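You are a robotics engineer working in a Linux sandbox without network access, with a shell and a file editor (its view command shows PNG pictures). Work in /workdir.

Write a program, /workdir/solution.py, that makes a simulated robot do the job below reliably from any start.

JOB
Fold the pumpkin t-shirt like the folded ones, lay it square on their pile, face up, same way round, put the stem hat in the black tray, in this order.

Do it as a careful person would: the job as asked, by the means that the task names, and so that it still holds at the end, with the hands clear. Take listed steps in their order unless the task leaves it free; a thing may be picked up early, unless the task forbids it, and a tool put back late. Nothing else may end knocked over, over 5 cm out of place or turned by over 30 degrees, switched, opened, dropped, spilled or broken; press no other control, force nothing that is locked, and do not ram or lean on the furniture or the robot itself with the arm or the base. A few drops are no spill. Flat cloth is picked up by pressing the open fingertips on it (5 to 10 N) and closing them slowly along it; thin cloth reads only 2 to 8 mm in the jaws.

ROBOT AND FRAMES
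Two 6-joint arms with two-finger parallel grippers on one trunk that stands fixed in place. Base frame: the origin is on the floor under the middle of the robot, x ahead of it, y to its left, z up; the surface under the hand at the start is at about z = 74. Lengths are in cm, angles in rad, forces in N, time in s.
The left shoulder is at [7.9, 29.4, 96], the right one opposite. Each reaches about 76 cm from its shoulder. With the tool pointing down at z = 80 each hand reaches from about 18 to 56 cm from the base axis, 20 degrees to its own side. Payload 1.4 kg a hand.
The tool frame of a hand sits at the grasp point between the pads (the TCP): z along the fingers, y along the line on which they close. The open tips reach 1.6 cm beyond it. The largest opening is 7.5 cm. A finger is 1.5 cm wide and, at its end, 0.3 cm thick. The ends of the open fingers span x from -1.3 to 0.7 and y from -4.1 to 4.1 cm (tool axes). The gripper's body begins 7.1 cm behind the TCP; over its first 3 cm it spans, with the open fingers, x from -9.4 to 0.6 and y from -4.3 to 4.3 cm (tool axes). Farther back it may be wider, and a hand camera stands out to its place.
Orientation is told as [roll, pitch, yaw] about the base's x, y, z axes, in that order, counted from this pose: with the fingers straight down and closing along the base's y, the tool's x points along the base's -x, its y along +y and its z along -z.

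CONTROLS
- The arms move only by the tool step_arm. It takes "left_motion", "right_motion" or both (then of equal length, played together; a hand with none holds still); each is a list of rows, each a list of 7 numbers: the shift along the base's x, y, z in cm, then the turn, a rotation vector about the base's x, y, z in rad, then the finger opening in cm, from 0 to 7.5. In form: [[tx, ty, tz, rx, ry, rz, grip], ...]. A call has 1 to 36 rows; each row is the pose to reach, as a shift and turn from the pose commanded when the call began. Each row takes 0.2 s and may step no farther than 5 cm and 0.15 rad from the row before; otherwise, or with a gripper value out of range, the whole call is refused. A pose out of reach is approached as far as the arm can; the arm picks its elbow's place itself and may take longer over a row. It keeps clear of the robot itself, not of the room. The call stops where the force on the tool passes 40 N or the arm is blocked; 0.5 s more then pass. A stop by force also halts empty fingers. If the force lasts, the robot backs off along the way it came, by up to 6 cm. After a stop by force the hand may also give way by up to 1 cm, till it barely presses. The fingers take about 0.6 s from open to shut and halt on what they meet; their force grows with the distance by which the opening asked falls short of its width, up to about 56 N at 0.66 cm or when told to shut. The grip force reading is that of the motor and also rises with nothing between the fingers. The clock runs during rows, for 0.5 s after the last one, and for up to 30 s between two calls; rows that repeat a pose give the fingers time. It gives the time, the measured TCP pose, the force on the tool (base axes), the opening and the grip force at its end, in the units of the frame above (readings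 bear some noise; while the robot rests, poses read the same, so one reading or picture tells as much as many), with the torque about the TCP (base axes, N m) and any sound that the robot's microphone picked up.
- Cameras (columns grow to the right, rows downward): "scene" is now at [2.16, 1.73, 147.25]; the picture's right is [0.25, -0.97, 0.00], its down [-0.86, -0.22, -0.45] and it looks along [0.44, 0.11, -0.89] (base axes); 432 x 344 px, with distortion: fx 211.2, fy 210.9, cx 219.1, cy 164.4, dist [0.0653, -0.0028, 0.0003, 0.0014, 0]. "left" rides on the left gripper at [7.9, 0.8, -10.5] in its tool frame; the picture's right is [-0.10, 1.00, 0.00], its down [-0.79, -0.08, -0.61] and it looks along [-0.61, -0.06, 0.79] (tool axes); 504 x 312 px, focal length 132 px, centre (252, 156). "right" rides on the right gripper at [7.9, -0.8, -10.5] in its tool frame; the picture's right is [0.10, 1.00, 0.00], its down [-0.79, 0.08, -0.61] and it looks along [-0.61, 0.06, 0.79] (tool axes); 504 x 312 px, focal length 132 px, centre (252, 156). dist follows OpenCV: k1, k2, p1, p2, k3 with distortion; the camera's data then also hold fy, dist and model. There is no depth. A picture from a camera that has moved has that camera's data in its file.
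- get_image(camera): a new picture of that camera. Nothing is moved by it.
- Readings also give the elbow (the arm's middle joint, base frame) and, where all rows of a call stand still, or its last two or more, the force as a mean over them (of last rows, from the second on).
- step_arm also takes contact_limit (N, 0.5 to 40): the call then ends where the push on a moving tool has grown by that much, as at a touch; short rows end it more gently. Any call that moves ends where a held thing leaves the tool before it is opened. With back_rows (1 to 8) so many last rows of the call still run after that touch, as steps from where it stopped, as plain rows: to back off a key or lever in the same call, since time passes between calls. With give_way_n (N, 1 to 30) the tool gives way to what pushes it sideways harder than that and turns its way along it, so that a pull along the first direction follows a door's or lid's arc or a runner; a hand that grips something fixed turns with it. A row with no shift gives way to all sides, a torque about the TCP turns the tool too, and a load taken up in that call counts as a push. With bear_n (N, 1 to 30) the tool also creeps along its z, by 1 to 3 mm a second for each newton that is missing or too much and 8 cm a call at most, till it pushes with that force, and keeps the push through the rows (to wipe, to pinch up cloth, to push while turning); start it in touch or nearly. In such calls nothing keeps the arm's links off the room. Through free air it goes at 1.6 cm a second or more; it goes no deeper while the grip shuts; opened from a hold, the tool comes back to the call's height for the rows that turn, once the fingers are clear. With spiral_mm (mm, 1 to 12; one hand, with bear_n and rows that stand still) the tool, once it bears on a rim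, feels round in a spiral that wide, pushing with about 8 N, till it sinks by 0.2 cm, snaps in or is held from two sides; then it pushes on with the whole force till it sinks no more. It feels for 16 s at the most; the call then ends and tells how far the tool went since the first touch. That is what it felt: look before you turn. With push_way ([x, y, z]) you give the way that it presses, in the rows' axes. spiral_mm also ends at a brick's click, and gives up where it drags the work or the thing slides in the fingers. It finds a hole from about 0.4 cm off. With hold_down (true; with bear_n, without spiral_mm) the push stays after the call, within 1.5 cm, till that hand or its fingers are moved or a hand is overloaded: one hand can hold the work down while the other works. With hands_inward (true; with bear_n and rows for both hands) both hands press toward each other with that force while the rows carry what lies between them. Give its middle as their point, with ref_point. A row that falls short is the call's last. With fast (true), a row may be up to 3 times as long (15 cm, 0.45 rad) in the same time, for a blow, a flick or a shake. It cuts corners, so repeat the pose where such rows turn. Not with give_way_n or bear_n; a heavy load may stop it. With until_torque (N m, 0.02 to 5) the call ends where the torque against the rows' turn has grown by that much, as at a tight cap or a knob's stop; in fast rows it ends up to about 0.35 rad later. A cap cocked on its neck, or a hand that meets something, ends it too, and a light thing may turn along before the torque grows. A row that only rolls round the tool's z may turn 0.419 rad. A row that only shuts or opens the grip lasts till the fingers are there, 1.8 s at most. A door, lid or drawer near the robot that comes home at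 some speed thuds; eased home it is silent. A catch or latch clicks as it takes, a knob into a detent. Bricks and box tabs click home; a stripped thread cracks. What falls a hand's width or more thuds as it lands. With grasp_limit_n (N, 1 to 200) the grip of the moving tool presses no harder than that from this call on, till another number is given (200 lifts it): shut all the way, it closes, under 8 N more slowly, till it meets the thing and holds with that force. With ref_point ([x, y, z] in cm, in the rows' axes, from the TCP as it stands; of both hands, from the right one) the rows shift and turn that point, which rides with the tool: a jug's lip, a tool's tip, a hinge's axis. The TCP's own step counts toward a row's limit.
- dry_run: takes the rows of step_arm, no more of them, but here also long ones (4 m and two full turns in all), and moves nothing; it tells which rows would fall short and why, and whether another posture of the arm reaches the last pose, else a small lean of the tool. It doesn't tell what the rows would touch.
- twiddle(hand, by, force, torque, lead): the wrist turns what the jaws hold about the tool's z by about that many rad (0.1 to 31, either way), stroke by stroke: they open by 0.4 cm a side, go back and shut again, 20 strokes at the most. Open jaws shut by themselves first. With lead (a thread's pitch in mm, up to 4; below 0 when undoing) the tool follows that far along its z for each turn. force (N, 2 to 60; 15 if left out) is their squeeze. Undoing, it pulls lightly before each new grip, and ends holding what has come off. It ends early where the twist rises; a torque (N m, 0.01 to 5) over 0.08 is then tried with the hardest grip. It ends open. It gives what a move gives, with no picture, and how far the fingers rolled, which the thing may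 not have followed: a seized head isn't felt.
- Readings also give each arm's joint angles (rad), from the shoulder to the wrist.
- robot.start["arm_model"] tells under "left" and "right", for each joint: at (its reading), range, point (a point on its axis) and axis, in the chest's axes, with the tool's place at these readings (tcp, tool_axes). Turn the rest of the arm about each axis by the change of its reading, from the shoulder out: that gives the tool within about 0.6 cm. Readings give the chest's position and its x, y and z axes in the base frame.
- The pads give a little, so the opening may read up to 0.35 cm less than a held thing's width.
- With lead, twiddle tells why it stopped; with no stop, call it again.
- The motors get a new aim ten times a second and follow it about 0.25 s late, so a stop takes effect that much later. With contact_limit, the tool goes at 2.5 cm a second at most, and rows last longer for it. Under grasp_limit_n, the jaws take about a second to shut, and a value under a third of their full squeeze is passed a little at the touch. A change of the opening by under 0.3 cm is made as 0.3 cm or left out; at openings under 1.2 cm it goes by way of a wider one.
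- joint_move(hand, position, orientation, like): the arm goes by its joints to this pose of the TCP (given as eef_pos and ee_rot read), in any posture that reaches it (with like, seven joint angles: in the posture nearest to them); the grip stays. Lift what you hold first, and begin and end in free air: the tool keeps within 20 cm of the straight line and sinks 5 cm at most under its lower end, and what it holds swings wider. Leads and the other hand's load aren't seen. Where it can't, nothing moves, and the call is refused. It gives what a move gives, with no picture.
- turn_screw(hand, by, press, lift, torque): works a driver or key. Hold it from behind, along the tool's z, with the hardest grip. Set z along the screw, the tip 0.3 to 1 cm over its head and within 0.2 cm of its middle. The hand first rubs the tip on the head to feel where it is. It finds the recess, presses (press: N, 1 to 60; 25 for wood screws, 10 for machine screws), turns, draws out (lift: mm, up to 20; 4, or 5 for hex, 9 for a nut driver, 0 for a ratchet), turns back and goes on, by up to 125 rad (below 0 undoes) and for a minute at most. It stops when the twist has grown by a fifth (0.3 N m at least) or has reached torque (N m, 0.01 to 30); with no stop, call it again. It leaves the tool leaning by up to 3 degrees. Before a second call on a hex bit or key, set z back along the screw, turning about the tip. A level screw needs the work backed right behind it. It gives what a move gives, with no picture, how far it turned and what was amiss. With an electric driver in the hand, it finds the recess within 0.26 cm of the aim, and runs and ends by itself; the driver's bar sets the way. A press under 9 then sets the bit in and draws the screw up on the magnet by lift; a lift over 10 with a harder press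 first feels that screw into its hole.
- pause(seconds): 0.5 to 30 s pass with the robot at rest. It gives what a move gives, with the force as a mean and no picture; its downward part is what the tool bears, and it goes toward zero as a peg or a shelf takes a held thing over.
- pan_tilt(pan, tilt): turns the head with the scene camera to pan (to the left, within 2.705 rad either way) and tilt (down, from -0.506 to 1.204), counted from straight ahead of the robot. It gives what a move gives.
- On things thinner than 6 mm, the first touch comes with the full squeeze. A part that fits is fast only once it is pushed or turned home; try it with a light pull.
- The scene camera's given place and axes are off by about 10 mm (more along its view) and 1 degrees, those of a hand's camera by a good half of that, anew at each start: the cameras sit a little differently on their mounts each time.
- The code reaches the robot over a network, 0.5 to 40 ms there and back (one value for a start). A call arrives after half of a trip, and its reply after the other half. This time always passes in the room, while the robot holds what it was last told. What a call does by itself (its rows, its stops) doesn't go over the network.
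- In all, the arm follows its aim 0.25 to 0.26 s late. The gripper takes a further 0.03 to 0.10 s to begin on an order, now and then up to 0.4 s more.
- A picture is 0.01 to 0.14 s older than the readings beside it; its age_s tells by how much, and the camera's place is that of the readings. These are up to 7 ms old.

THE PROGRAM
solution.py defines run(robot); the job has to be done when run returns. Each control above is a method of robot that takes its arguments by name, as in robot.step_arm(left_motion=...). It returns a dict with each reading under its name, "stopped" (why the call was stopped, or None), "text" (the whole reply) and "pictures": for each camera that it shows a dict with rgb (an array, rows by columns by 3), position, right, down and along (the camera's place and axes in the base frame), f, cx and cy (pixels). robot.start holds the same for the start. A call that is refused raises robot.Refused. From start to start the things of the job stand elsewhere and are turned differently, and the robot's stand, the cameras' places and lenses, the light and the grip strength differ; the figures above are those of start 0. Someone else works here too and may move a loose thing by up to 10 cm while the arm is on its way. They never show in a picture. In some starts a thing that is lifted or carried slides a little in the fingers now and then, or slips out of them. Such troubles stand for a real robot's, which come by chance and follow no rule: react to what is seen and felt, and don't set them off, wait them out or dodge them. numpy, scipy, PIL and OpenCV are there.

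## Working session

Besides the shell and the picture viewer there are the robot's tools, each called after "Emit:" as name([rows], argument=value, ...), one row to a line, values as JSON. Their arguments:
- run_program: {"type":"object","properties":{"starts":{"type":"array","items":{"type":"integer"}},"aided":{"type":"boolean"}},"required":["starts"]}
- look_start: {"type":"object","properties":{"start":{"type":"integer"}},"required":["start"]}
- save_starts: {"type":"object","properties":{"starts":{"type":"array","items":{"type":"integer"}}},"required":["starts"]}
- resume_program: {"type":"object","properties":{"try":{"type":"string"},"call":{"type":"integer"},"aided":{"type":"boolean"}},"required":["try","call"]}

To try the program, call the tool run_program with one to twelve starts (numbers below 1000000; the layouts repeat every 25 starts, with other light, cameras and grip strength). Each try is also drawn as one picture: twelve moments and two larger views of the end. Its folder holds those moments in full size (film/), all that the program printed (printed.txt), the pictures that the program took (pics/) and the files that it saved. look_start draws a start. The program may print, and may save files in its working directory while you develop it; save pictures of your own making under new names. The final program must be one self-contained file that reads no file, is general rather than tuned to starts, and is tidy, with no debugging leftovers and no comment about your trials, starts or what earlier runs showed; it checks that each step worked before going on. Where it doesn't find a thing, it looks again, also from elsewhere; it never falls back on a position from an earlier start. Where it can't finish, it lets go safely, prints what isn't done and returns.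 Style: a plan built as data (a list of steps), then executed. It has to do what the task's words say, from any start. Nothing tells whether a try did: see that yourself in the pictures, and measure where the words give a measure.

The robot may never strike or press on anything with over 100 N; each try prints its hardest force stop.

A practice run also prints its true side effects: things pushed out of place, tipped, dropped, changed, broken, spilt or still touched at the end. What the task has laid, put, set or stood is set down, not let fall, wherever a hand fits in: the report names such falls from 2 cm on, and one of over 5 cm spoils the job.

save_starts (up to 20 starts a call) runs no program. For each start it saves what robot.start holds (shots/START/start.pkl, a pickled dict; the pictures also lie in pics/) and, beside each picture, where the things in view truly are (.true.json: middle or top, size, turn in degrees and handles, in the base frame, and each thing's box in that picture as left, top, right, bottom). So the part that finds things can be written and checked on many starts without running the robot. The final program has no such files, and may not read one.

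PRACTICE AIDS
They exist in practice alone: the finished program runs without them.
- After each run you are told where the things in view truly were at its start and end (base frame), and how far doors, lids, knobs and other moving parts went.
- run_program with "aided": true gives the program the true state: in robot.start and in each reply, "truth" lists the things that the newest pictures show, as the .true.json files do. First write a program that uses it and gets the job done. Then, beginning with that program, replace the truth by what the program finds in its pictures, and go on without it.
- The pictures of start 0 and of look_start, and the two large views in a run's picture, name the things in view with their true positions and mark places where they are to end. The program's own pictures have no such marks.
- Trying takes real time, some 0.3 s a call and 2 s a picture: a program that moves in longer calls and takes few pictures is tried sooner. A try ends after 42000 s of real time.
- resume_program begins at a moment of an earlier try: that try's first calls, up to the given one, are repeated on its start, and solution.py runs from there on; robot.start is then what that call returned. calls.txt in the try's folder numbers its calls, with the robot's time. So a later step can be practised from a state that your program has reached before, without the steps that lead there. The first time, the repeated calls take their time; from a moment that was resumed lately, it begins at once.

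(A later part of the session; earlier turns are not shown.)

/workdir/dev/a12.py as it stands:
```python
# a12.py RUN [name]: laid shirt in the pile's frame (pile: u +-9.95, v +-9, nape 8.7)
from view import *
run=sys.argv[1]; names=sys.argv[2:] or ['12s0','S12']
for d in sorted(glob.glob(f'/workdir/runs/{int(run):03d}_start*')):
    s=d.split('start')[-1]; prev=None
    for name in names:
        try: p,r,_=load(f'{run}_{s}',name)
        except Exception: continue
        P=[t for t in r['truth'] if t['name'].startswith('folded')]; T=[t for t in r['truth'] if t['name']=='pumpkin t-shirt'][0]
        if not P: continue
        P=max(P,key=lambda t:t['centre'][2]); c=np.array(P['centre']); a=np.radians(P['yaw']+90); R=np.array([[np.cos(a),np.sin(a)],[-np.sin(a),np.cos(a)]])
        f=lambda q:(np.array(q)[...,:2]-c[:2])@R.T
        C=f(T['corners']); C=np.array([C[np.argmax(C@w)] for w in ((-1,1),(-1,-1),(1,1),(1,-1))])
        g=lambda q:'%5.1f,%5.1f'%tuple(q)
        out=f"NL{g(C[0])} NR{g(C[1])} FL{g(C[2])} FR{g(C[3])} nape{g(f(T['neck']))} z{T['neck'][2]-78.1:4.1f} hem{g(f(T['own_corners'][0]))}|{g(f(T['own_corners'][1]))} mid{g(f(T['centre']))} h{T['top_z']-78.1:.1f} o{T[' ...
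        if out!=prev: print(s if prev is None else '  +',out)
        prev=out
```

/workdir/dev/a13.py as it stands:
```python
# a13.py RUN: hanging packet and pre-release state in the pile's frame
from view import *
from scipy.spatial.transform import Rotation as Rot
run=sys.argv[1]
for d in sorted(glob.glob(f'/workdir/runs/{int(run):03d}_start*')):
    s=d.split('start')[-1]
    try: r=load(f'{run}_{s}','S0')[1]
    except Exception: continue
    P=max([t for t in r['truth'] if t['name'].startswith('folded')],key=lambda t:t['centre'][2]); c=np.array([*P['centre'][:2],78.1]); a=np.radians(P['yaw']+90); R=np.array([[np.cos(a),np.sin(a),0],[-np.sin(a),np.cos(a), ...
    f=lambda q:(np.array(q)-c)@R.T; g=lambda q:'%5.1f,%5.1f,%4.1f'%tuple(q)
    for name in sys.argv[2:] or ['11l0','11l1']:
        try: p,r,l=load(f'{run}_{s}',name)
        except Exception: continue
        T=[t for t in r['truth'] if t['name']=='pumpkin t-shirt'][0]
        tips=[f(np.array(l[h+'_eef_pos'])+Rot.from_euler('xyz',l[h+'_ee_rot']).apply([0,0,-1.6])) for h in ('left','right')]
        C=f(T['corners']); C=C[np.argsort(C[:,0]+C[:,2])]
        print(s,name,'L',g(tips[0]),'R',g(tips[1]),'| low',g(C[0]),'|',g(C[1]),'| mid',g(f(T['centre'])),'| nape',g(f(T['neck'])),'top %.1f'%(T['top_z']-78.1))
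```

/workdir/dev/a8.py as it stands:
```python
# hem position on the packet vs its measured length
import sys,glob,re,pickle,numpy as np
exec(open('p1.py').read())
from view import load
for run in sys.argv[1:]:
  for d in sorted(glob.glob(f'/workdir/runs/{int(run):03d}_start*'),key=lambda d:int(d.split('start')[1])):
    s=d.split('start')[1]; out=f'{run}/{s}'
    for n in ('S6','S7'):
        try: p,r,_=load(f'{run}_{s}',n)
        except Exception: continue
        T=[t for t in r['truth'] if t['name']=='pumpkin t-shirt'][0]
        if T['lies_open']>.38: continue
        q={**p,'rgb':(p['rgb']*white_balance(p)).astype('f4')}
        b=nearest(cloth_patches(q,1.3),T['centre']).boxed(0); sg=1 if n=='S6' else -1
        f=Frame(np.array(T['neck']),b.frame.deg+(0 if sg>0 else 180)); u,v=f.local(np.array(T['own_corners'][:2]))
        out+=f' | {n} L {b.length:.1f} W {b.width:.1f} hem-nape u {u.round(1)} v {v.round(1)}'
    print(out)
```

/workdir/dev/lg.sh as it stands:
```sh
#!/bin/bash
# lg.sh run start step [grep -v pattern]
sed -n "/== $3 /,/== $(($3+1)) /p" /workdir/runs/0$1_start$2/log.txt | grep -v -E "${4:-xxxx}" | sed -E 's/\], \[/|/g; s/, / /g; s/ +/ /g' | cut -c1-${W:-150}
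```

```bash
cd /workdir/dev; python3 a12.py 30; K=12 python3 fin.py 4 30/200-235
```

```text
200 NL -7.3, 11.2 NR -8.0, -8.3 FL  9.4, 10.4 FR  8.8, -9.2 nape  9.9,  1.2 z 0.4 hem  9.1,  7.3|  8.1, -6.7 mid  0.2,  1.4 h3.3 o0.31
  + NL -8.3,  9.3 NR -8.4,-10.1 FL  8.8,  9.7 FR  9.1,-10.0 nape  9.3, -0.3 z 0.4 hem  8.6,  6.5|  8.1, -7.7 mid -0.2, -0.2 h3.2 o0.32
201 NL -4.5, 11.8 NR -6.1, -7.6 FL 12.5,  8.6 FR 10.0, -8.5 nape 12.0,  0.8 z-0.6 hem 10.3,  6.7|  9.1, -5.2 mid  2.3,  1.4 h4.1 o0.3
  + NL -9.0,  9.5 NR -8.7, -9.7 FL  8.1,  9.1 FR  7.7, -9.5 nape  8.5,  0.2 z 0.7 hem  7.3,  6.2|  6.4, -6.0 mid -1.0, -0.2 h3.5 o0.3
202 NL -6.4,  7.6 NR -5.9, -8.6 FL 10.5,  7.0 FR  9.8, -9.3 nape 10.8, -0.2 z-0.7 hem  9.6,  4.5|  1.4, -8.5 mid  0.8, -0.8 h4.6 o0.27
  + NL -9.0,  8.7 NR -9.4, -7.3 FL  7.2,  7.2 FR  5.3, -9.7 nape  7.6, -0.6 z 0.1 hem  7.1,  4.4| -2.8, -7.7 mid -2.4, -0.2 h4.3 o0.26
205 NL -3.0, 10.4 NR -6.1, -6.6 FL 13.3,  8.2 FR 10.1,-10.4 nape 12.0,  0.4 z-1.2 hem 12.6,  3.0| 10.5, -6.5 mid  3.2,  0.4 h4.5 o0.28
  + NL -9.3,  7.3 NR -9.9,-10.1 FL  7.9,  7.2 FR  7.4,-11.3 nape  7.3, -0.1 z 0.7 hem  7.8,  2.8|  7.0, -7.1 mid -1.6, -1.6 h3.3 o0.29
206 NL -9.9,  9.8 NR -9.7, -9.9 FL  7.1, 10.6 FR  7.3,-10.0 nape  8.0, -0.6 z 0.4 hem  6.5,  8.9|  7.1, -6.5 mid -1.9, -0.1 h3.6 o0.32
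  + NL-10.0,  9.6 NR -9.3,-10.1 FL  7.0, 10.5 FR  7.4,-10.1 nape  8.0, -0.3 z 0.2 hem  6.5,  9.0|  7.2, -6.5 mid -1.8, -0.1 h3.1 o0.32
207 NL -6.7, 10.8 NR -6.0, -8.7 FL 11.2, 10.3 FR 12.1, -7.4 nape 11.6,  1.6 z-2.4 hem  8.1,  8.2|  9.4, -5.8 mid  1.8,  1.4 h3.2 o0.32
  + NL-10.8,  9.3 NR-10.5,-10.2 FL  7.4,  8.8 FR  6.7,-10.3 nape  8.1, -0.3 z 0.1 hem  4.5,  7.3|  5.3, -7.8 mid -2.4, -0.2 h2.9 o0.33
208 NL-10.3,  6.9 NR -7.9,-10.4 FL  7.6,  8.2 FR 10.5, -7.7 nape  9.3,  0.5 z 0.1 hem  6.5,  4.5|  6.4, -5.5 mid -0.6, -0.9 h3.1 o0.3
  + NL-10.2,  7.3 NR -9.6, -9.8 FL  7.0,  8.1 FR  7.9, -9.7 nape  8.2, -1.0 z 0.1 hem  6.5,  4.3|  5.5, -6.2 mid -1.3, -1.0 h3.0 o0.29
209 NL -6.3,  9.8 NR -2.5, -7.6 FL  6.4, 18.1 FR  9.1, -9.6 nape 10.7, -0.9 z-0.6 hem  9.2, 15.1| 12.0,  9.0 mid  2.7,  2.9 h3.3 o0.32
  + NL -8.7,  8.9 NR -2.5, -8.5 FL  5.5, 18.1 FR 13.5,  6.9 nape  8.5, -0.2 z 0.2 hem  8.0, 14.9| 10.7,  9.7 mid  1.0,  2.9 h3.0 o0.32
210 NL -4.5,  8.6 NR -5.5, -7.4 FL 12.6,  6.2 FR 12.0, -8.5 nape  9.1, -1.1 z 2.4 hem 12.6,  2.5|  9.9, -5.1 mid  3.3,  0.4 h4.6 o0.25
  + NL -8.7,  8.1 NR -9.8, -7.8 FL  9.2,  7.3 FR  6.9, -9.0 nape  6.4, -1.1 z 2.4 hem  8.5,  2.8|  6.3, -5.6 mid -1.0,  0.1 h4.6 o0.26
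231 NL -8.2,  5.7 NR -7.2,-12.2 FL  6.9,  6.0 FR  9.2, -7.0 nape  7.3, -0.2 z 0.8 hem -7.2,-10.4|  7.3, -4.9 mid -2.3, -2.9 h4.8 o0.27
  + NL -7.7,  7.1 NR-10.1,-10.7 FL  7.0,  6.2 FR  6.8, -9.2 nape  7.1, -1.7 z 0.1 hem -8.5, -9.5|  5.4, -7.0 mid -3.6, -2.6 h4.6 o0.28
233 NL -9.7,  9.1 NR -9.2, -5.7 FL  8.5,  7.4 FR  6.6, -8.2 nape  8.7,  0.2 z 0.5 hem  6.6,  2.5| -5.9, -3.0 mid -2.0,  1.1 h4.4 o0.26
  + NL-10.7,  8.1 NR -9.3, -7.4 FL  7.2,  6.9 FR  5.5, -9.5 nape  7.6, -0.5 z 0.1 hem  5.5,  1.9| -6.6, -3.8 mid -3.0,  0.2 h4.3 o0.26
235 NL-10.4, 10.6 NR -5.8, -7.8 FL  0.2, 18.8 FR 11.5,  7.1 nape  7.9, -1.3 z 1.0 hem  3.6, 14.8|  8.8, 10.1 mid -1.5,  3.8 h3.4 o0.34
  + NL-10.4, 10.3 NR -5.1, -7.8 FL  0.1, 18.9 FR 11.5,  7.2 nape  8.3, -0.7 z 0.1 hem  3.6, 14.9|  8.8, 10.1 mid -1.2,  3.9 h3.3 o0.33
```

View /workdir/v/o.png

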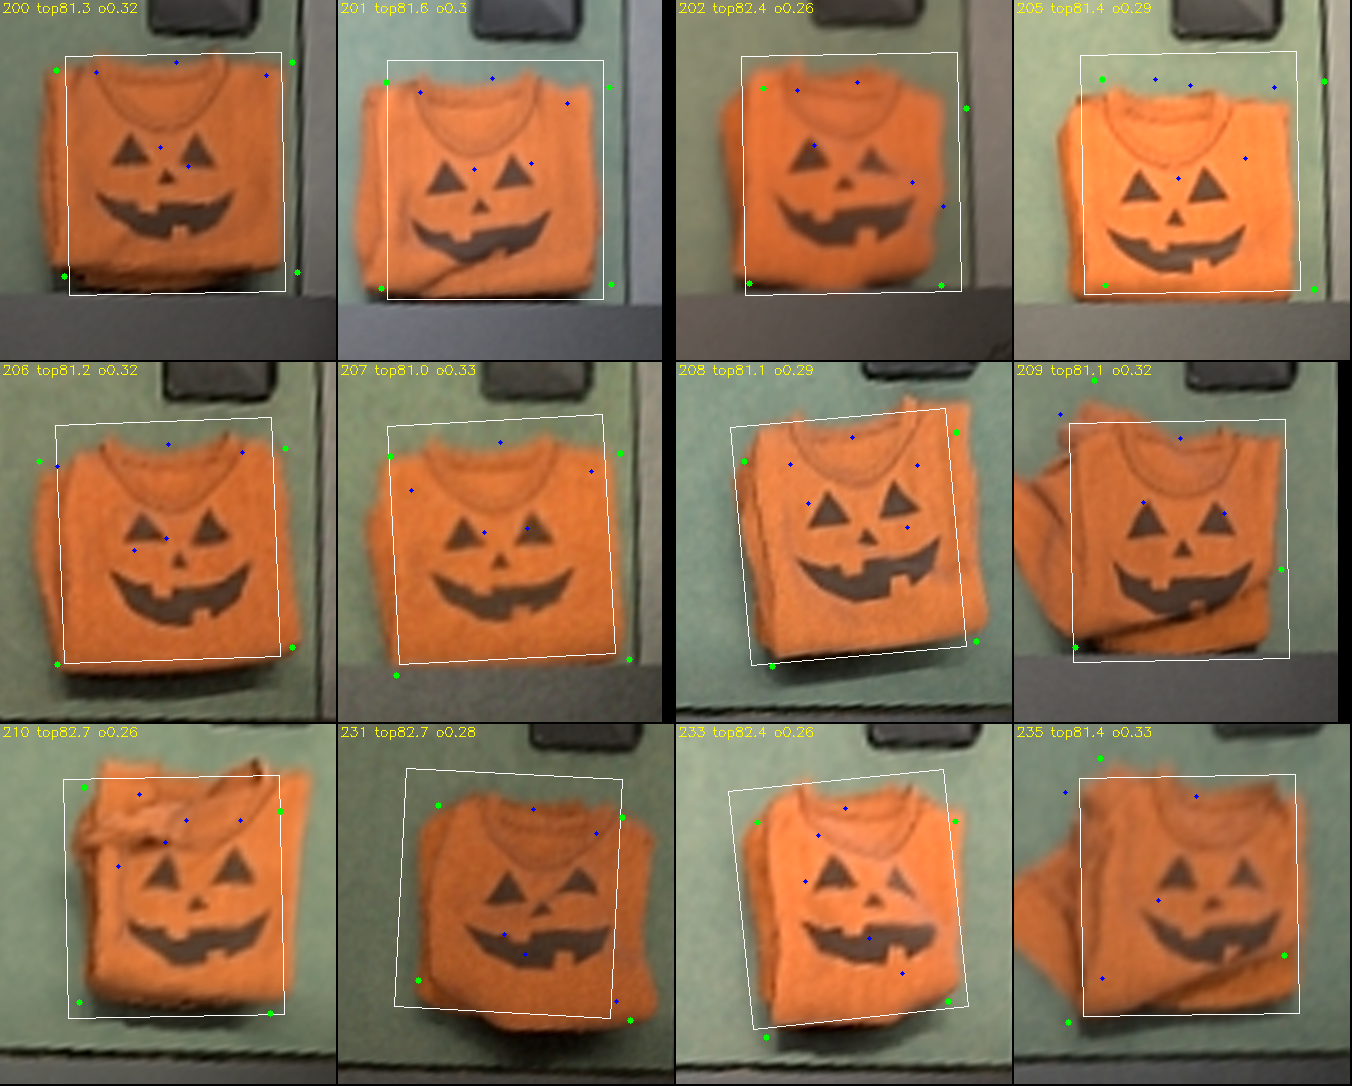

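```bash
cd /workdir/dev; K=5 python3 sv.py 12 30/S3,S6,S7,S8/200-235; python3 a1.py 30; python3 a8.py 30; python3 a13.py 30
```

```text
200 w[19.3 19.3 19.5] hem v[-6.   5.8] tipL[30.5 -2.3] tipR[30.6  2. ] top76.8 |l o0.21 in0.2 d[ 1.5 20.9  4.6] n2 |l o0.24 in-0.6 d[ 0.8 20.9  3.3] n1
201 w[18.5 18.3 19. ] hem v[-5.   6.2] tipL[31.1 -2.4] tipR[30.9  4. ] top76.4 |l o0.18 in0.1 d[ 1.6 20.8  4.1] n1 |l o0.23 in0.2 d[ 0.1 21.1  4. ] n1
202 w[18. 18. 18.] hem v[-4.7  5.4] tipL[32.  -3.8] tipR[29.4  4. ] top78.1 |l o0.27 in1.7 d[ 2.2 20.9  4.9] n1 |l o0.18 in0.4 d[-0.2 20.9  3.7] n1
205 w[18.3 18.1 18.3] hem v[-3.6  6. ] tipL[30.5 -2.5] tipR[30.1  3.2] top77.4 |l o0.17 in1.0 d[ 1.6 20.8  4.5] n1 |l o0.2 in0.9 d[ 0.5 20.9  4.2] n1
206 w[20.8 20.  19. ] hem v[-7.4  6.7] tipL[29.9 -4.3] tipR[30.  -0.5] top78.4 |l o0.22 in1.2 d[ 1.3 21.   4.7] n6 |l o0.16 in-0.4 d[ 0.8 21.4  3.1] n3
207 w[20.  19.8 19.5] hem v[-6.   7.3] tipL[29.8 -2.2] tipR[30.9  2.1] top76.9 |l o0.19 in0.2 d[ 1.3 20.8  3.9] n1 |l o0.31 in-0.2 d[ 0.8 21.   4. ] n1
208 w[17.9 18.1 18.3] hem v[-4.8  5.8] tipL[32.1 -3.5] tipR[30.6  4.1] top78.5 |l o0.26 in1.1 d[ 1.9 20.8  5.2] n2 |l o0.17 in0.6 d[ 0.2 21.   4. ] n2
209 w[16.3 17.1 18.3] hem v[-3.9  4.3] tipL[31.7 -3.9] tipR[30.6  3.8] top76.9 |l o0.24 in1.2 d[ 1.7 20.7  4.4] n1 |l o0.21 in1.4 d[ 0.2 20.9  4.3] n1
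210 w[16.4 17.2 18.4] hem v[-3.5  4.6] tipL[31.5 -5. ] tipR[32.4 -0. ] top77.6 |l o0.18 in1.9 d[ 1.3 21.1  4.7] n6 |l o0.16 in1.6 d[ 1.5 20.7  4.4] n2
231 w[20.  18.9 18.1] hem v[-5.2  6.3] tipL[24.7 -1.3] tipR[29.3  0.8] top78.8 |l o0.21 in0.5 d[ 0.9 20.7  5.4] n1 |l o0.15 in-0.2 d[ 1.4 21.2  5.1] n3
233 w[16.6 17.  17.6] hem v[-2.9  4.4] tipL[31.7 -4.1] tipR[25.5  2.1] top78.1 |l o0.24 in0.9 d[ 1.3 20.9  5.3] n2 |l o0.16 in0.8 d[ 0.5 20.9  5.6] n3
235 w[14.8 16.3 17.5] hem v[-2.7  2.8] tipL[29.7 -3.4] tipR[24.9 -2.5] top79.4 |l o0.17 in1.3 d[ 1.9 20.7  4.8] n1 |l o0.13 in1.0 d[ 0.2 20.9  5.9] n2
30/200 | S6 L 19.3 W 18.7 hem-nape u [-3.3 -3.2] v [-5.9  6.7] | S7 L 20.1 W 18.5 hem-nape u [-2.6 -3.5] v [-6.6  6.3]
30/201 | S6 L 19.9 W 18.4 hem-nape u [-4.5 -3.9] v [-6.5  6.1] | S7 L 21.4 W 18.2 hem-nape u [-4.7 -3.7] v [-6.5  6. ]
30/202 | S6 L 18.9 W 16.7 hem-nape u [-3.6 -5. ] v [-5.5  4.8] | S7 L 20.3 W 16.9 hem-nape u [-3.5 -4.4] v [-5.3  5. ]
30/205 | S6 L 19.3 W 17.9 hem-nape u [-3.6 -2.6] v [-3.3  6.4] | S7 L 20.3 W 17.7 hem-nape u [-3.2 -2.4] v [-3.7  6.2]
30/206 | S6 L 19.6 W 19.5 hem-nape u [-3.1 -3. ] v [-7.1  6.2] | S7 L 20.6 W 19.7 hem-nape u [-2.3 -3. ] v [-7.7  5.5]
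30/207 | S6 L 20.3 W 19.0 hem-nape u [-4.9 -4.4] v [-6.6  7.3] | S7 L 21.3 W 18.9 hem-nape u [-4.5 -4.5] v [-6.8  6.8]
30/208 | S6 L 20.9 W 17.9 hem-nape u [-4.4 -5.9] v [-4.   6.4] | S7 L 22.3 W 17.9 hem-nape u [-4.2 -5.7] v [-3.9  6.4]
30/209 | S6 L 20.3 W 17.5 hem-nape u [-5.1 -5.8] v [-2.4  6.4] | S7 L 21.4 W 16.9 hem-nape u [-4.8 -6. ] v [-2.9  5.5]
30/210 | S6 L 20.9 W 17.0 hem-nape u [-3.7 -6.1] v [-3.5  5.5] | S7 L 21.4 W 17.1 hem-nape u [-3.3 -5.7] v [-3.7  5. ]
30/231 | S6 L 20.3 W 18.9 hem-nape u [-5.1 -4. ] v [-5.6  6. ] | S7 L 21.6 W 18.7 hem-nape u [-5.1 -3.4] v [-6.   5.6]
30/233 | S6 L 20.8 W 16.7 hem-nape u [-5.1 -6.1] v [-3.1  4.6] | S7 L 21.6 W 16.5 hem-nape u [-4.6 -5.9] v [-3.3  4.5]
30/235 | S6 L 20.0 W 16.3 hem-nape u [-5.5 -6.6] v [-4.6  2.8] | S7 L 21.1 W 16.6 hem-nape u [-5.6 -6.3] v [-5.8  2.3]
200 11l0 L -10.5,  5.4,18.5 R  -9.8, -5.4,18.3 | low  -6.1, -8.9, 5.1 |  -5.4, 10.2, 4.9 | mid  -8.6,  0.9,10.7 | nape -10.7,  0.9,17.6 top 19.7
200 11l1 L   4.8,  5.1, 3.4 R   5.2, -5.9, 2.8 | low  -8.3, -8.4, 2.0 |  -7.4, 11.1, 1.5 | mid  -0.3,  1.2, 1.4 | nape   4.3,  0.5, 3.0 top 4.8
201 11l0 L  -8.6,  8.3,18.5 R  -9.1, -4.4,18.5 | low  -4.2,  9.6, 5.4 |  -6.5, -7.6, 7.8 | mid  -8.2,  1.8,11.9 | nape  -9.9,  1.9,18.1 top 20.6
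201 11l1 L   6.5,  7.7, 3.2 R   5.9, -5.0, 2.8 | low  -4.7, 11.6,-0.4 |  -6.4, -7.3, 1.8 | mid   1.4,  1.6, 1.5 | nape   5.1,  1.1, 3.1 top 5.3
202 11l0 L -10.1,  2.0,17.5 R  -9.9,-10.3,17.5 | low  -8.0,  5.5, 3.4 | -11.0,  5.4, 7.0 | mid  -8.5, -2.4, 9.0 | nape -11.2, -2.6,16.5 top 18.6
202 11l1 L   5.2,  4.0, 3.7 R   6.1, -8.0, 2.5 | low  -7.6,  6.5, 2.1 |  -5.1, -9.6, 1.3 | mid  -0.0, -1.3, 2.0 | nape   4.6, -1.1, 3.5 top 4.8
205 11l0 L  -8.8,  6.1,18.2 R  -9.1, -5.4,18.3 | low -11.0, -8.4, 7.2 |  -4.3,  7.6, 4.4 | mid  -8.3, -0.2,11.5 | nape -10.2,  1.0,17.2 top 20.7
205 11l1 L   6.9,  5.7, 3.2 R   6.2, -5.8, 2.7 | low  -6.6, -8.2, 2.5 |  -5.4,  9.1, 1.4 | mid   1.4, -0.1, 1.6 | nape   5.0,  0.5, 2.5 top 5.3
206 11l0 L -12.3,  3.0,18.3 R -12.2, -7.1,17.9 | low -11.9,-10.6, 4.2 |  -9.6,-10.1, 4.2 | mid -11.3, -0.6,10.4 | nape -13.2, -0.4,16.9 top 19.7
206 11l1 L   3.0,  3.3, 3.7 R   3.0, -6.8, 2.9 | low -10.2,  9.7, 0.7 | -10.1,-10.0, 2.0 | mid  -2.6, -0.1, 1.4 | nape   1.8, -0.2, 3.1 top 5.7
207 11l0 L -10.5,  5.7,18.1 R  -9.7, -4.7,17.5 | low  -7.3, -7.6, 3.4 |  -6.9, 10.9, 3.6 | mid  -8.8,  1.6,10.1 | nape -10.8,  1.4,16.8 top 19.4
207 11l1 L   4.9,  5.4, 3.1 R   5.4, -5.5, 2.7 | low  -7.8, 11.0, 1.2 |  -7.8, -8.5, 1.4 | mid  -0.0,  1.4, 1.5 | nape   4.0,  1.0, 2.9 top 4.9
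208 11l0 L -13.0,  4.6,18.5 R -12.3, -5.6,18.1 | low -13.9,-10.1, 7.3 |  -9.2,  6.3, 5.2 | mid -12.1, -1.6,12.1 | nape -14.1, -0.7,17.5 top 20.8
208 11l1 L   2.4,  5.3, 3.7 R   3.4, -4.8, 2.8 | low -10.8,  6.9, 0.8 |  -8.6,-10.4, 0.6 | mid  -1.8, -0.9, 1.5 | nape   1.4, -0.0, 3.0 top 5.5
209 11l0 L  -9.6,  5.7,17.9 R  -9.5, -4.4,18.0 | low   6.3, 18.0,-3.1 | -11.5, -8.6,17.0 | mid  -2.8,  3.2, 7.6 | nape  -9.9, -0.8,17.5 top 19.7
209 11l1 L   5.7,  5.5, 3.1 R   5.6, -4.8, 2.8 | low  -6.0,  9.5, 0.9 |  -1.1, -8.1, 0.8 | mid   2.1,  2.8, 0.9 | nape   5.2, -0.9, 2.7 top 4.9
210 11l0 L -12.3,  4.6,18.1 R -12.8, -5.0,18.1 | low  -9.3, -7.6, 4.3 |  -8.1,  7.9, 6.1 | mid -11.5,  0.4,12.6 | nape -13.6, -0.7,17.8 top 20.8
210 11l1 L   3.1,  4.0, 3.6 R   2.6, -5.5, 2.8 | low  -9.3, -7.4, 0.8 |  -8.6,  8.6, 1.4 | mid  -1.3,  0.3, 1.7 | nape   1.9, -1.0, 3.1 top 6.3
231 11l0 L -12.3,  4.9,17.9 R -12.1, -5.8,18.2 | low -15.4,-11.4, 6.5 |  -5.3,  1.8, 0.1 | mid -11.4, -2.4, 9.7 | nape -13.5,  0.2,16.5 top 20.3
231 11l1 L   3.3,  4.5, 3.3 R   2.9, -6.1, 2.9 | low  -8.1,  6.1, 1.2 |  -7.8,-11.7, 3.5 | mid  -2.7, -2.7, 2.1 | nape   1.3, -0.2, 3.0 top 5.3
233 11l0 L -13.1,  3.8,18.1 R -12.1, -6.5,18.1 | low -15.4,  6.9, 5.2 | -13.2,  8.1, 3.2 | mid -12.2,  0.2,10.0 | nape -14.1, -0.9,17.6 top 19.9
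233 11l1 L   2.5,  4.3, 3.7 R   3.5, -5.9, 3.0 | low -10.3,  8.3, 0.9 |  -9.9, -5.6, 1.6 | mid  -2.9,  0.6, 2.1 | nape   1.5, -0.4, 3.4 top 5.5
235 11l0 L -12.6,  4.9,18.1 R -12.6, -5.6,17.8 | low   0.2, 18.8,-3.4 | -14.4,  8.5,17.2 | mid  -6.8,  4.1, 6.6 | nape -13.8, -0.3,17.5 top 19.6
235 11l1 L   2.9,  4.5, 3.7 R   2.7, -5.9, 2.8 | low -11.0,  9.6, 0.9 |   0.2, 18.8,-3.4 | mid  -1.9,  3.7, 0.7 | nape   1.6, -0.5, 3.1 top 5.2
```

View /workdir/v/o.png

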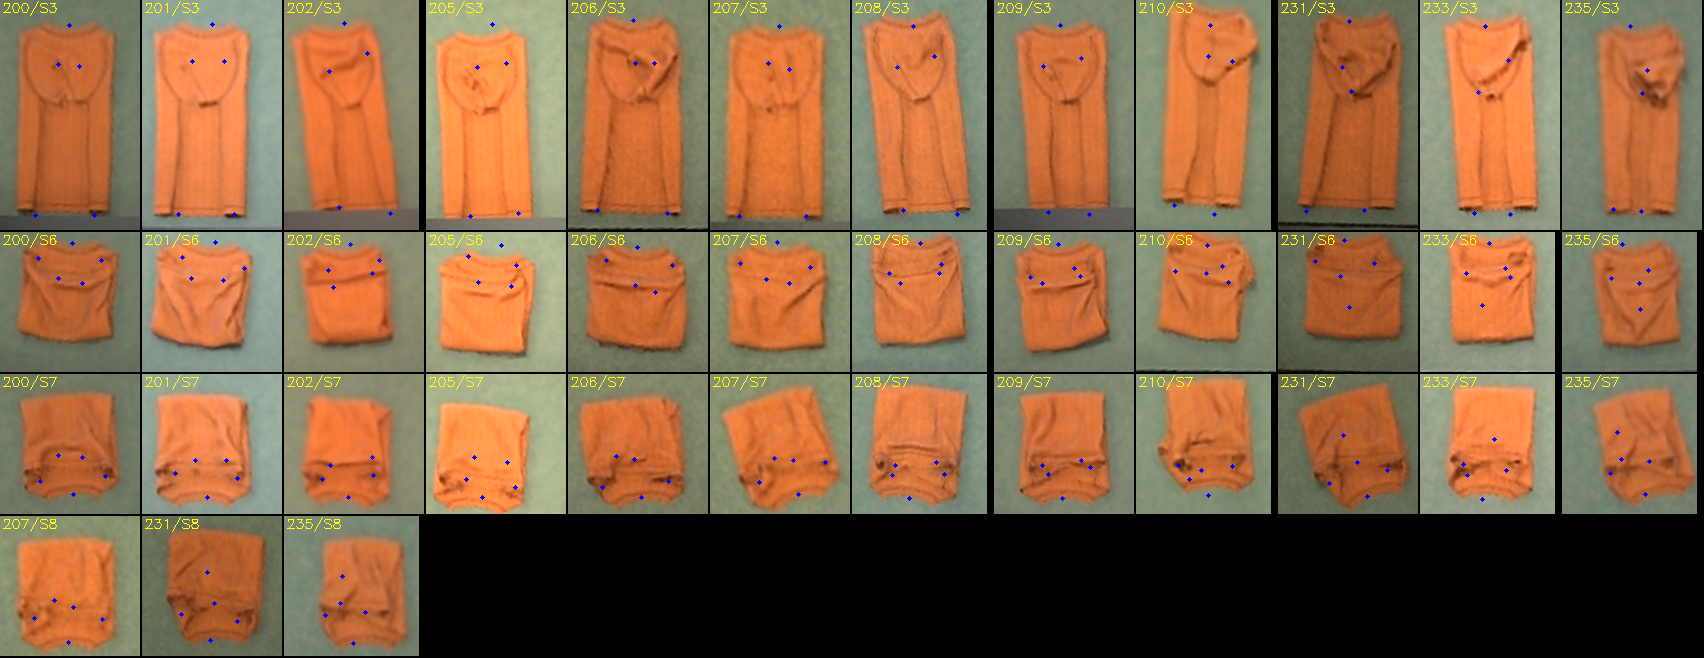

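```bash
cd /workdir/dev; cat a8.py; cat a13.py; cat debug.py; W=200 ./lg.sh 30 209 10 "rise|park"
```

```text
# hem position on the packet vs its measured length
import sys,glob,re,pickle,numpy as np
exec(open('p1.py').read())
from view import load
for run in sys.argv[1:]:
  for d in sorted(glob.glob(f'/workdir/runs/{int(run):03d}_start*'),key=lambda d:int(d.split('start')[1])):
    s=d.split('start')[1]; out=f'{run}/{s}'
    for n in ('S6','S7'):
        try: p,r,_=load(f'{run}_{s}',n)
        except Exception: continue
        T=[t for t in r['truth'] if t['name']=='pumpkin t-shirt'][0]
        if T['lies_open']>.38: continue
        q={**p,'rgb':(p['rgb']*white_balance(p)).astype('f4')}
        b=nearest(cloth_patches(q,1.3),T['centre']).boxed(0); sg=1 if n=='S6' else -1
        f=Frame(np.array(T['neck']),b.frame.deg+(0 if sg>0 else 180)); u,v=f.local(np.array(T['own_corners'][:2]))
        out+=f' | {n} L {b.length:.1f} W {b.width:.1f} hem-nape u {u.round(1)} v {v.round(1)}'
    print(out)
# a13.py RUN: hanging packet and pre-release state in the pile's frame
from view import *
from scipy.spatial.transform import Rotation as Rot
run=sys.argv[1]
for d in sorted(glob.glob(f'/workdir/runs/{int(run):03d}_start*')):
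    s=d.split('start')[-1]
    try: r=load(f'{run}_{s}','S0')[1]
    except Exception: continue
    P=max([t for t in r['truth'] if t['name'].startswith('folded')],key=lambda t:t['centre'][2]); c=np.array([*P['centre'][:2],78.1]); a=np.radians(P['yaw']+90); R=np.array([[np.cos(a),np.sin(a),0],[-np.sin(a),np.cos(a),0],[0,0,1]])
    f=lambda q:(np.array(q)-c)@R.T; g=lambda q:'%5.1f,%5.1f,%4.1f'%tuple(q)
    for name in sys.argv[2:] or ['11l0','11l1']:
        try: p,r,l=load(f'{run}_{s}',name)
        except Exception: continue
        T=[t for t in r['truth'] if t['name']=='pumpkin t-shirt'][0]
        tips=[f(np.array(l[h+'_eef_pos'])+Rot.from_euler('xyz',l[h+'_ee_rot']).apply([0,0,-1.6])) for h in ('left','right')]
        C=f(T['corners']); C=C[np.argsort(C[:,0]+C[:,2])]
        print(s,name,'L',g(tips[0]),'R',g(tips[1]),'| low',g(C[0]),'|',g(C[1]),'| mid',g(f(T['centre'])),'| nape',g(f(T['neck'])),'top %.1f'%(T['top_z']-78.1))


# ================= development only =================
import os, re, pickle, glob
_m = re.search(r'(\d+)_start(\d+)', os.getcwd())
RUN, START = (int(_m[1]), int(_m[2])) if _m else (0, int(os.environ.get('START', 0)))
_LOG = open('log.txt', 'w')
np.set_printoptions(precision=2, suppress=True, linewidth=200)
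def log(*a): print(*a, file=_LOG, flush=True)
class D: step = 0; calls = 0; count = {}; resume = None; stop = 99; tag = ''; truth = []
def _caller():
    import sys
    f = sys._getframe(2); names = []
    while f:
        if f.f_code.co_name not in ('move', 'play', 'bear', 'call', 'settle', 'nudge', '<dictcomp>', '<listcomp>', '<genexpr>', 'picture', 'from_hand'): names.append(f.f_code.co_name)
        f = f.f_back
    return names[0]
class Proxy:
    def __init__(s, robot): s._r = robot; s.start = robot.start; s.Refused = robot.Refused; s.last = robot.start
    def __getattr__(s, name):
        def call(**kw):
            D.calls += 1
            r = getattr(s._r, name)(**kw)
            if name == 'step_arm':
                s.last = r; out = f"{D.calls} [{r['time_s']:.0f}] {_caller()}"
                for h in SIDES:
                    if h + '_motion' in kw:
                        R = Rotation.from_euler('xyz', r[h + '_ee_rot']).as_matrix() @ POINTING_DOWN
                        out += f" {h[0]}{np.round(r[h + '_eef_pos'] + R @ TIP, 1)}{np.degrees(r[h + '_ee_rot']).round().astype(int)} F{np.round(r[h + '_force']).astype(int)} o{r[h + '_opening']}/{r[h + '_finger_force']:.0f}"
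                log(re.sub(r'\[ +', '[', re.sub(' +', ' ', out)), ('STOP ' + str(r['stopped'])[:100]) if r['stopped'] else '')
                for line in r['text'].split('\n'):
                    if not re.match(r'(time_s|left_|right_|chest|head|stopped|stops so|(left|right) joints allow)', line): log('  !!', line[:160])
            if name == 'get_image':
                cam = kw['camera']; key = f"{D.step}{cam[0]}"; D.count[key] = D.count.get(key, -1) + 1
                data = (r['pictures'][cam], {k: v for k, v in r.items() if k != 'pictures'}, {k: v for k, v in s.last.items() if k != 'pictures'})
                for n in [f"{key}{D.count[key]}"] + [f"S{D.step}"] * (cam == 'scene'): pickle.dump(data, open(f'p_{n}.pkl', 'wb'))
                D.truth = r.get('truth') or []
                T = [t for t in D.truth if t['name'] == ('stem hat' if D.step == len(PLAN) - 1 else 'pumpkin t-shirt')]
                log(f"{D.calls} pic {key}{D.count[key]}", *(([T[0]['own_corners'], T[0]['neck'], T[0]['top_z']] if 'neck' in T[0] else [T[0]['centre'], T[0]['tilt']]) if T else []))
            return r
        return call
def _logged(name, show):
    f = globals()[name]
    def g(*a, **k):
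        r = f(*a, **k); log('  >', name, show(r, a)); return r
    globals()[name] = g
_logged('match', lambda r, a: f"{r[0][:2]} q{r[1]:.2f} at {(a[2] + r[0])[:2]}")
_logged('mount_error', lambda r, a: r); _logged('find_hat', lambda r, a: r); _logged('take_edge', lambda r, a: np.array([r.gap, *r.aside.values()])); _logged('find_tray', lambda r, a: r and r.origin[:2])
def _plain(v):
    if isinstance(v, (Frame, Patch)): return ('@', type(v).__name__, _plain(vars(v)))
    if isinstance(v, Pose): return ('@', 'Pose', v._asdict())
    return {k: _plain(x) for k, x in v.items()} if isinstance(v, dict) else v
def _rich(v):
    if isinstance(v, tuple) and v and isinstance(v[0], str) and v[0] == '@':
        if v[1] == 'Pose': return Pose(**v[2])
        o = object.__new__(globals()[v[1]]); vars(o).update(_rich(v[2])); return o
    return {k: _rich(x) for k, x in v.items()} if isinstance(v, dict) else v
def peek(job, *cams):
    for c in cams: job.eyes.picture(c)
_carry_out = carry_out
def carry_out(job, step):
    D.step = PLAN.index(step)
    if D.step > D.stop: return True
    if D.resume:
        if D.step < D.resume[1]: return True
        st = _rich(pickle.load(open(f'/workdir/runs/{D.resume[0]:03d}_start{START}/state{D.resume[-1]}.pkl', 'rb'))); D.resume = None
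        job.arms.aim = st.pop('aim'); job.eyes.mount = st.pop('mount'); job.eyes.gains = st.pop('gains'); job.eyes.head = st.pop('head'); D.calls = st.pop('calls'); vars(job).update(st)
    st = {k: v for k, v in vars(job).items() if k not in ('arms', 'eyes', 'pair')}
    pickle.dump(_plain(dict(st, aim=job.arms.aim, mount=job.eyes.mount, gains=job.eyes.gains, head=job.eyes.head, calls=D.calls)), open(f'state{D.step}.pkl', 'wb'))
    log(f"== {D.step} {step.name} (call {D.calls}) bias {job.bias[:2]}")
    ok = _carry_out(job, step)
    if D.step == 12: log('  > square:', ok); ok = True
    c = job.cloth
    if c is not None: log('  > after:', ok, 'shirt', job.shirt.origin[:2], round(job.shirt.deg, 1), *(('box', c.frame.origin[:2], c.frame.deg, np.array([c.length, c.width, c.fill])) if c.frame else ('out', np.array(job.outermost(1)), np.array(job.outermost(-1)))))
    return ok
_print = print
def print(*a, **k):
    if 'file' not in k: log('  PRINT', *a)
    _print(*a, **k)
_run = run
def run(robot):
    _run(Proxy(robot))
    if D.stop < 99: robot.pan_tilt(pan=2.6, tilt=-.4)
_release = release
def release(arms, hands, *a):
    for h in list(hands)[:1]: arms.robot.get_image(camera=h)
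    _release(arms, hands, *a)
    for h in list(hands)[:1]: arms.robot.get_image(camera=h)
_check_hold = check_hold
def check_hold(arms, hands):
    for h in hands if len(hands) > 1 else (): arms.robot.get_image(camera=h)
    _check_hold(arms, hands)
_logged('missed_layers', lambda r, a: r)
_logged('match_face', lambda r, a: f"shift {np.array(a[0].frame.local(r[0].origin))} turn {r[0].deg - a[0].frame.deg} q{r[1]:.2f}")
== 10 take the folded shirt by its open end (call 104) bias [-0.1 -0.7]
105 [128] come l[33.4 25.5 82.6][8 -32 -94] F[0 -1 0] o5.61/0 r[33.2 14.7 83. ][-8 -33 95] F[-1 -2 0] o5.31/0 
106 pic 10l0 [[35.0 23.2 75.6|36.2 14.8 75.7|36.8 24.4 74.5|37.8 16.6 75.5]] [30.2 20.3 74.2] 78.0
 > match [-0.7 0.6] q0.99 at [29.07 25.83]
107 pic 10r0 [[35.0 23.2 75.6|36.2 14.8 75.7|36.8 24.4 74.5|37.8 16.6 75.5]] [30.2 20.3 74.2] 78.0
 > match [-0.5 -0.2] q0.99 at [29.27 14.93]
108 [128] land_on_edges l[31.8 26.3 77.4][8 -32 -94] F[0 0 0] o5.61/0 r[32.4 15.8 78.5][-8 -33 94] F[0 0 2] o5.31/0 
109 pic 10l1 [[35.0 23.2 75.6|36.2 14.8 75.7|36.8 24.4 74.5|37.8 16.6 75.5]] [30.2 20.3 74.2] 78.0
 > match [0.3 0. ] q0.96 at [29.37 25.83]
110 pic 10r1 [[35.0 23.2 75.6|36.2 14.8 75.7|36.8 24.4 74.5|37.8 16.6 75.5]] [30.2 20.3 74.2] 78.0
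 > match [ 0. -1.1] q0.98 at [29.27 14.62]
111 [129] land_on_edges l[32.6 26.1 75.5][8 -32 -94] F[0 0 1] o6.99/0 r[32.5 15.6 76. ][-8 -33 94] F[1 0 0] o7.02/0 
112 [132] press l[32.7 26.1 74.6][8 -32 -94] F[-1 2 8] o6.99/0 r[32.8 16.2 75.3][-9 -35 95] F[-1 -2 4] o7.02/0 
113 pic 10l2 [[34.9 23.6 75.8|36.4 15.2 75.0|36.8 24.4 74.5|37.8 16.6 75.5]] [30.2 20.3 74.2] 77.7
 > match [ 0.1 -0.4] q0.96 at [29.47 25.43]
114 pic 10r2 [[34.9 23.6 75.8|36.4 15.2 75.0|36.8 24.4 74.5|37.8 16.6 75.5]] [30.2 20.3 74.2] 77.7
 > match [ 0.1 -0.5] q0.98 at [29.37 15.22]
115 [135] pinch_up l[37.1 25.8 74.1][30 -29 -106] F[0 1 5] o0.39/42 r[36.5 17.3 75. ][-31 -33 107] F[-1 -1 5] o0.45/47 
116 [136] lift l[36.7 26.3 75.4][26 -31 -104] F[0 -2 -2] o0.39/41 r[36.5 16.8 76.3][-28 -31 105] F[1 2 -1] o0.45/46 
117 [136] missed_layers l[38.4 26.5 77.2][27 -31 -105] F[1 -1 0] o0.39/42 r[37.9 16.8 77.9][-28 -31 105] F[0 1 -1] o0.45/47 
118 pic 10l3 [[39.0 23.7 78.6|39.1 15.2 77.8|39.6 24.1 76.0|40.4 16.5 76.3]] [37.8 20.5 77.1] 79.3
119 pic 10r3 [[39.0 23.7 78.6|39.1 15.2 77.8|39.6 24.1 76.0|40.4 16.5 76.3]] [37.8 20.5 77.1] 79.3
120 [137] missed_layers l[37.4 26.4 76.1][28 -30 -105] F[0 -1 1] o0.39/42 r[36.9 17. 77.2][-28 -31 106] F[1 2 -1] o0.45/47 
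 > missed_layers []
 > take_edge [11.54 6.16 -3.76]
121 [139] carry l[37.2 25.6 79.4][1 -34 -91] F[-1 -1 1] o0.39/42 r[37.2 15.8 80.4][-3 -35 92] F[-2 -1 0] o0.45/47 
122 pic 10l4 [[38.3 22.8 80.4|38.7 14.2 80.0|38.3 23.0 77.9|39.8 15.5 78.4]] [36.9 19.4 79.6] 82.0
123 pic 10r4 [[38.3 22.8 80.4|38.7 14.2 80.0|38.3 23.0 77.9|39.8 15.5 78.4]] [36.9 19.4 79.6] 82.0
 > after: True shirt [26.66 26.07] -0.5 box [40.75 20.12] 0.0 [21.35 16.93 1.01]
== 11 lay it on the pile (call 123) bias [-0.1 -0.7]
```

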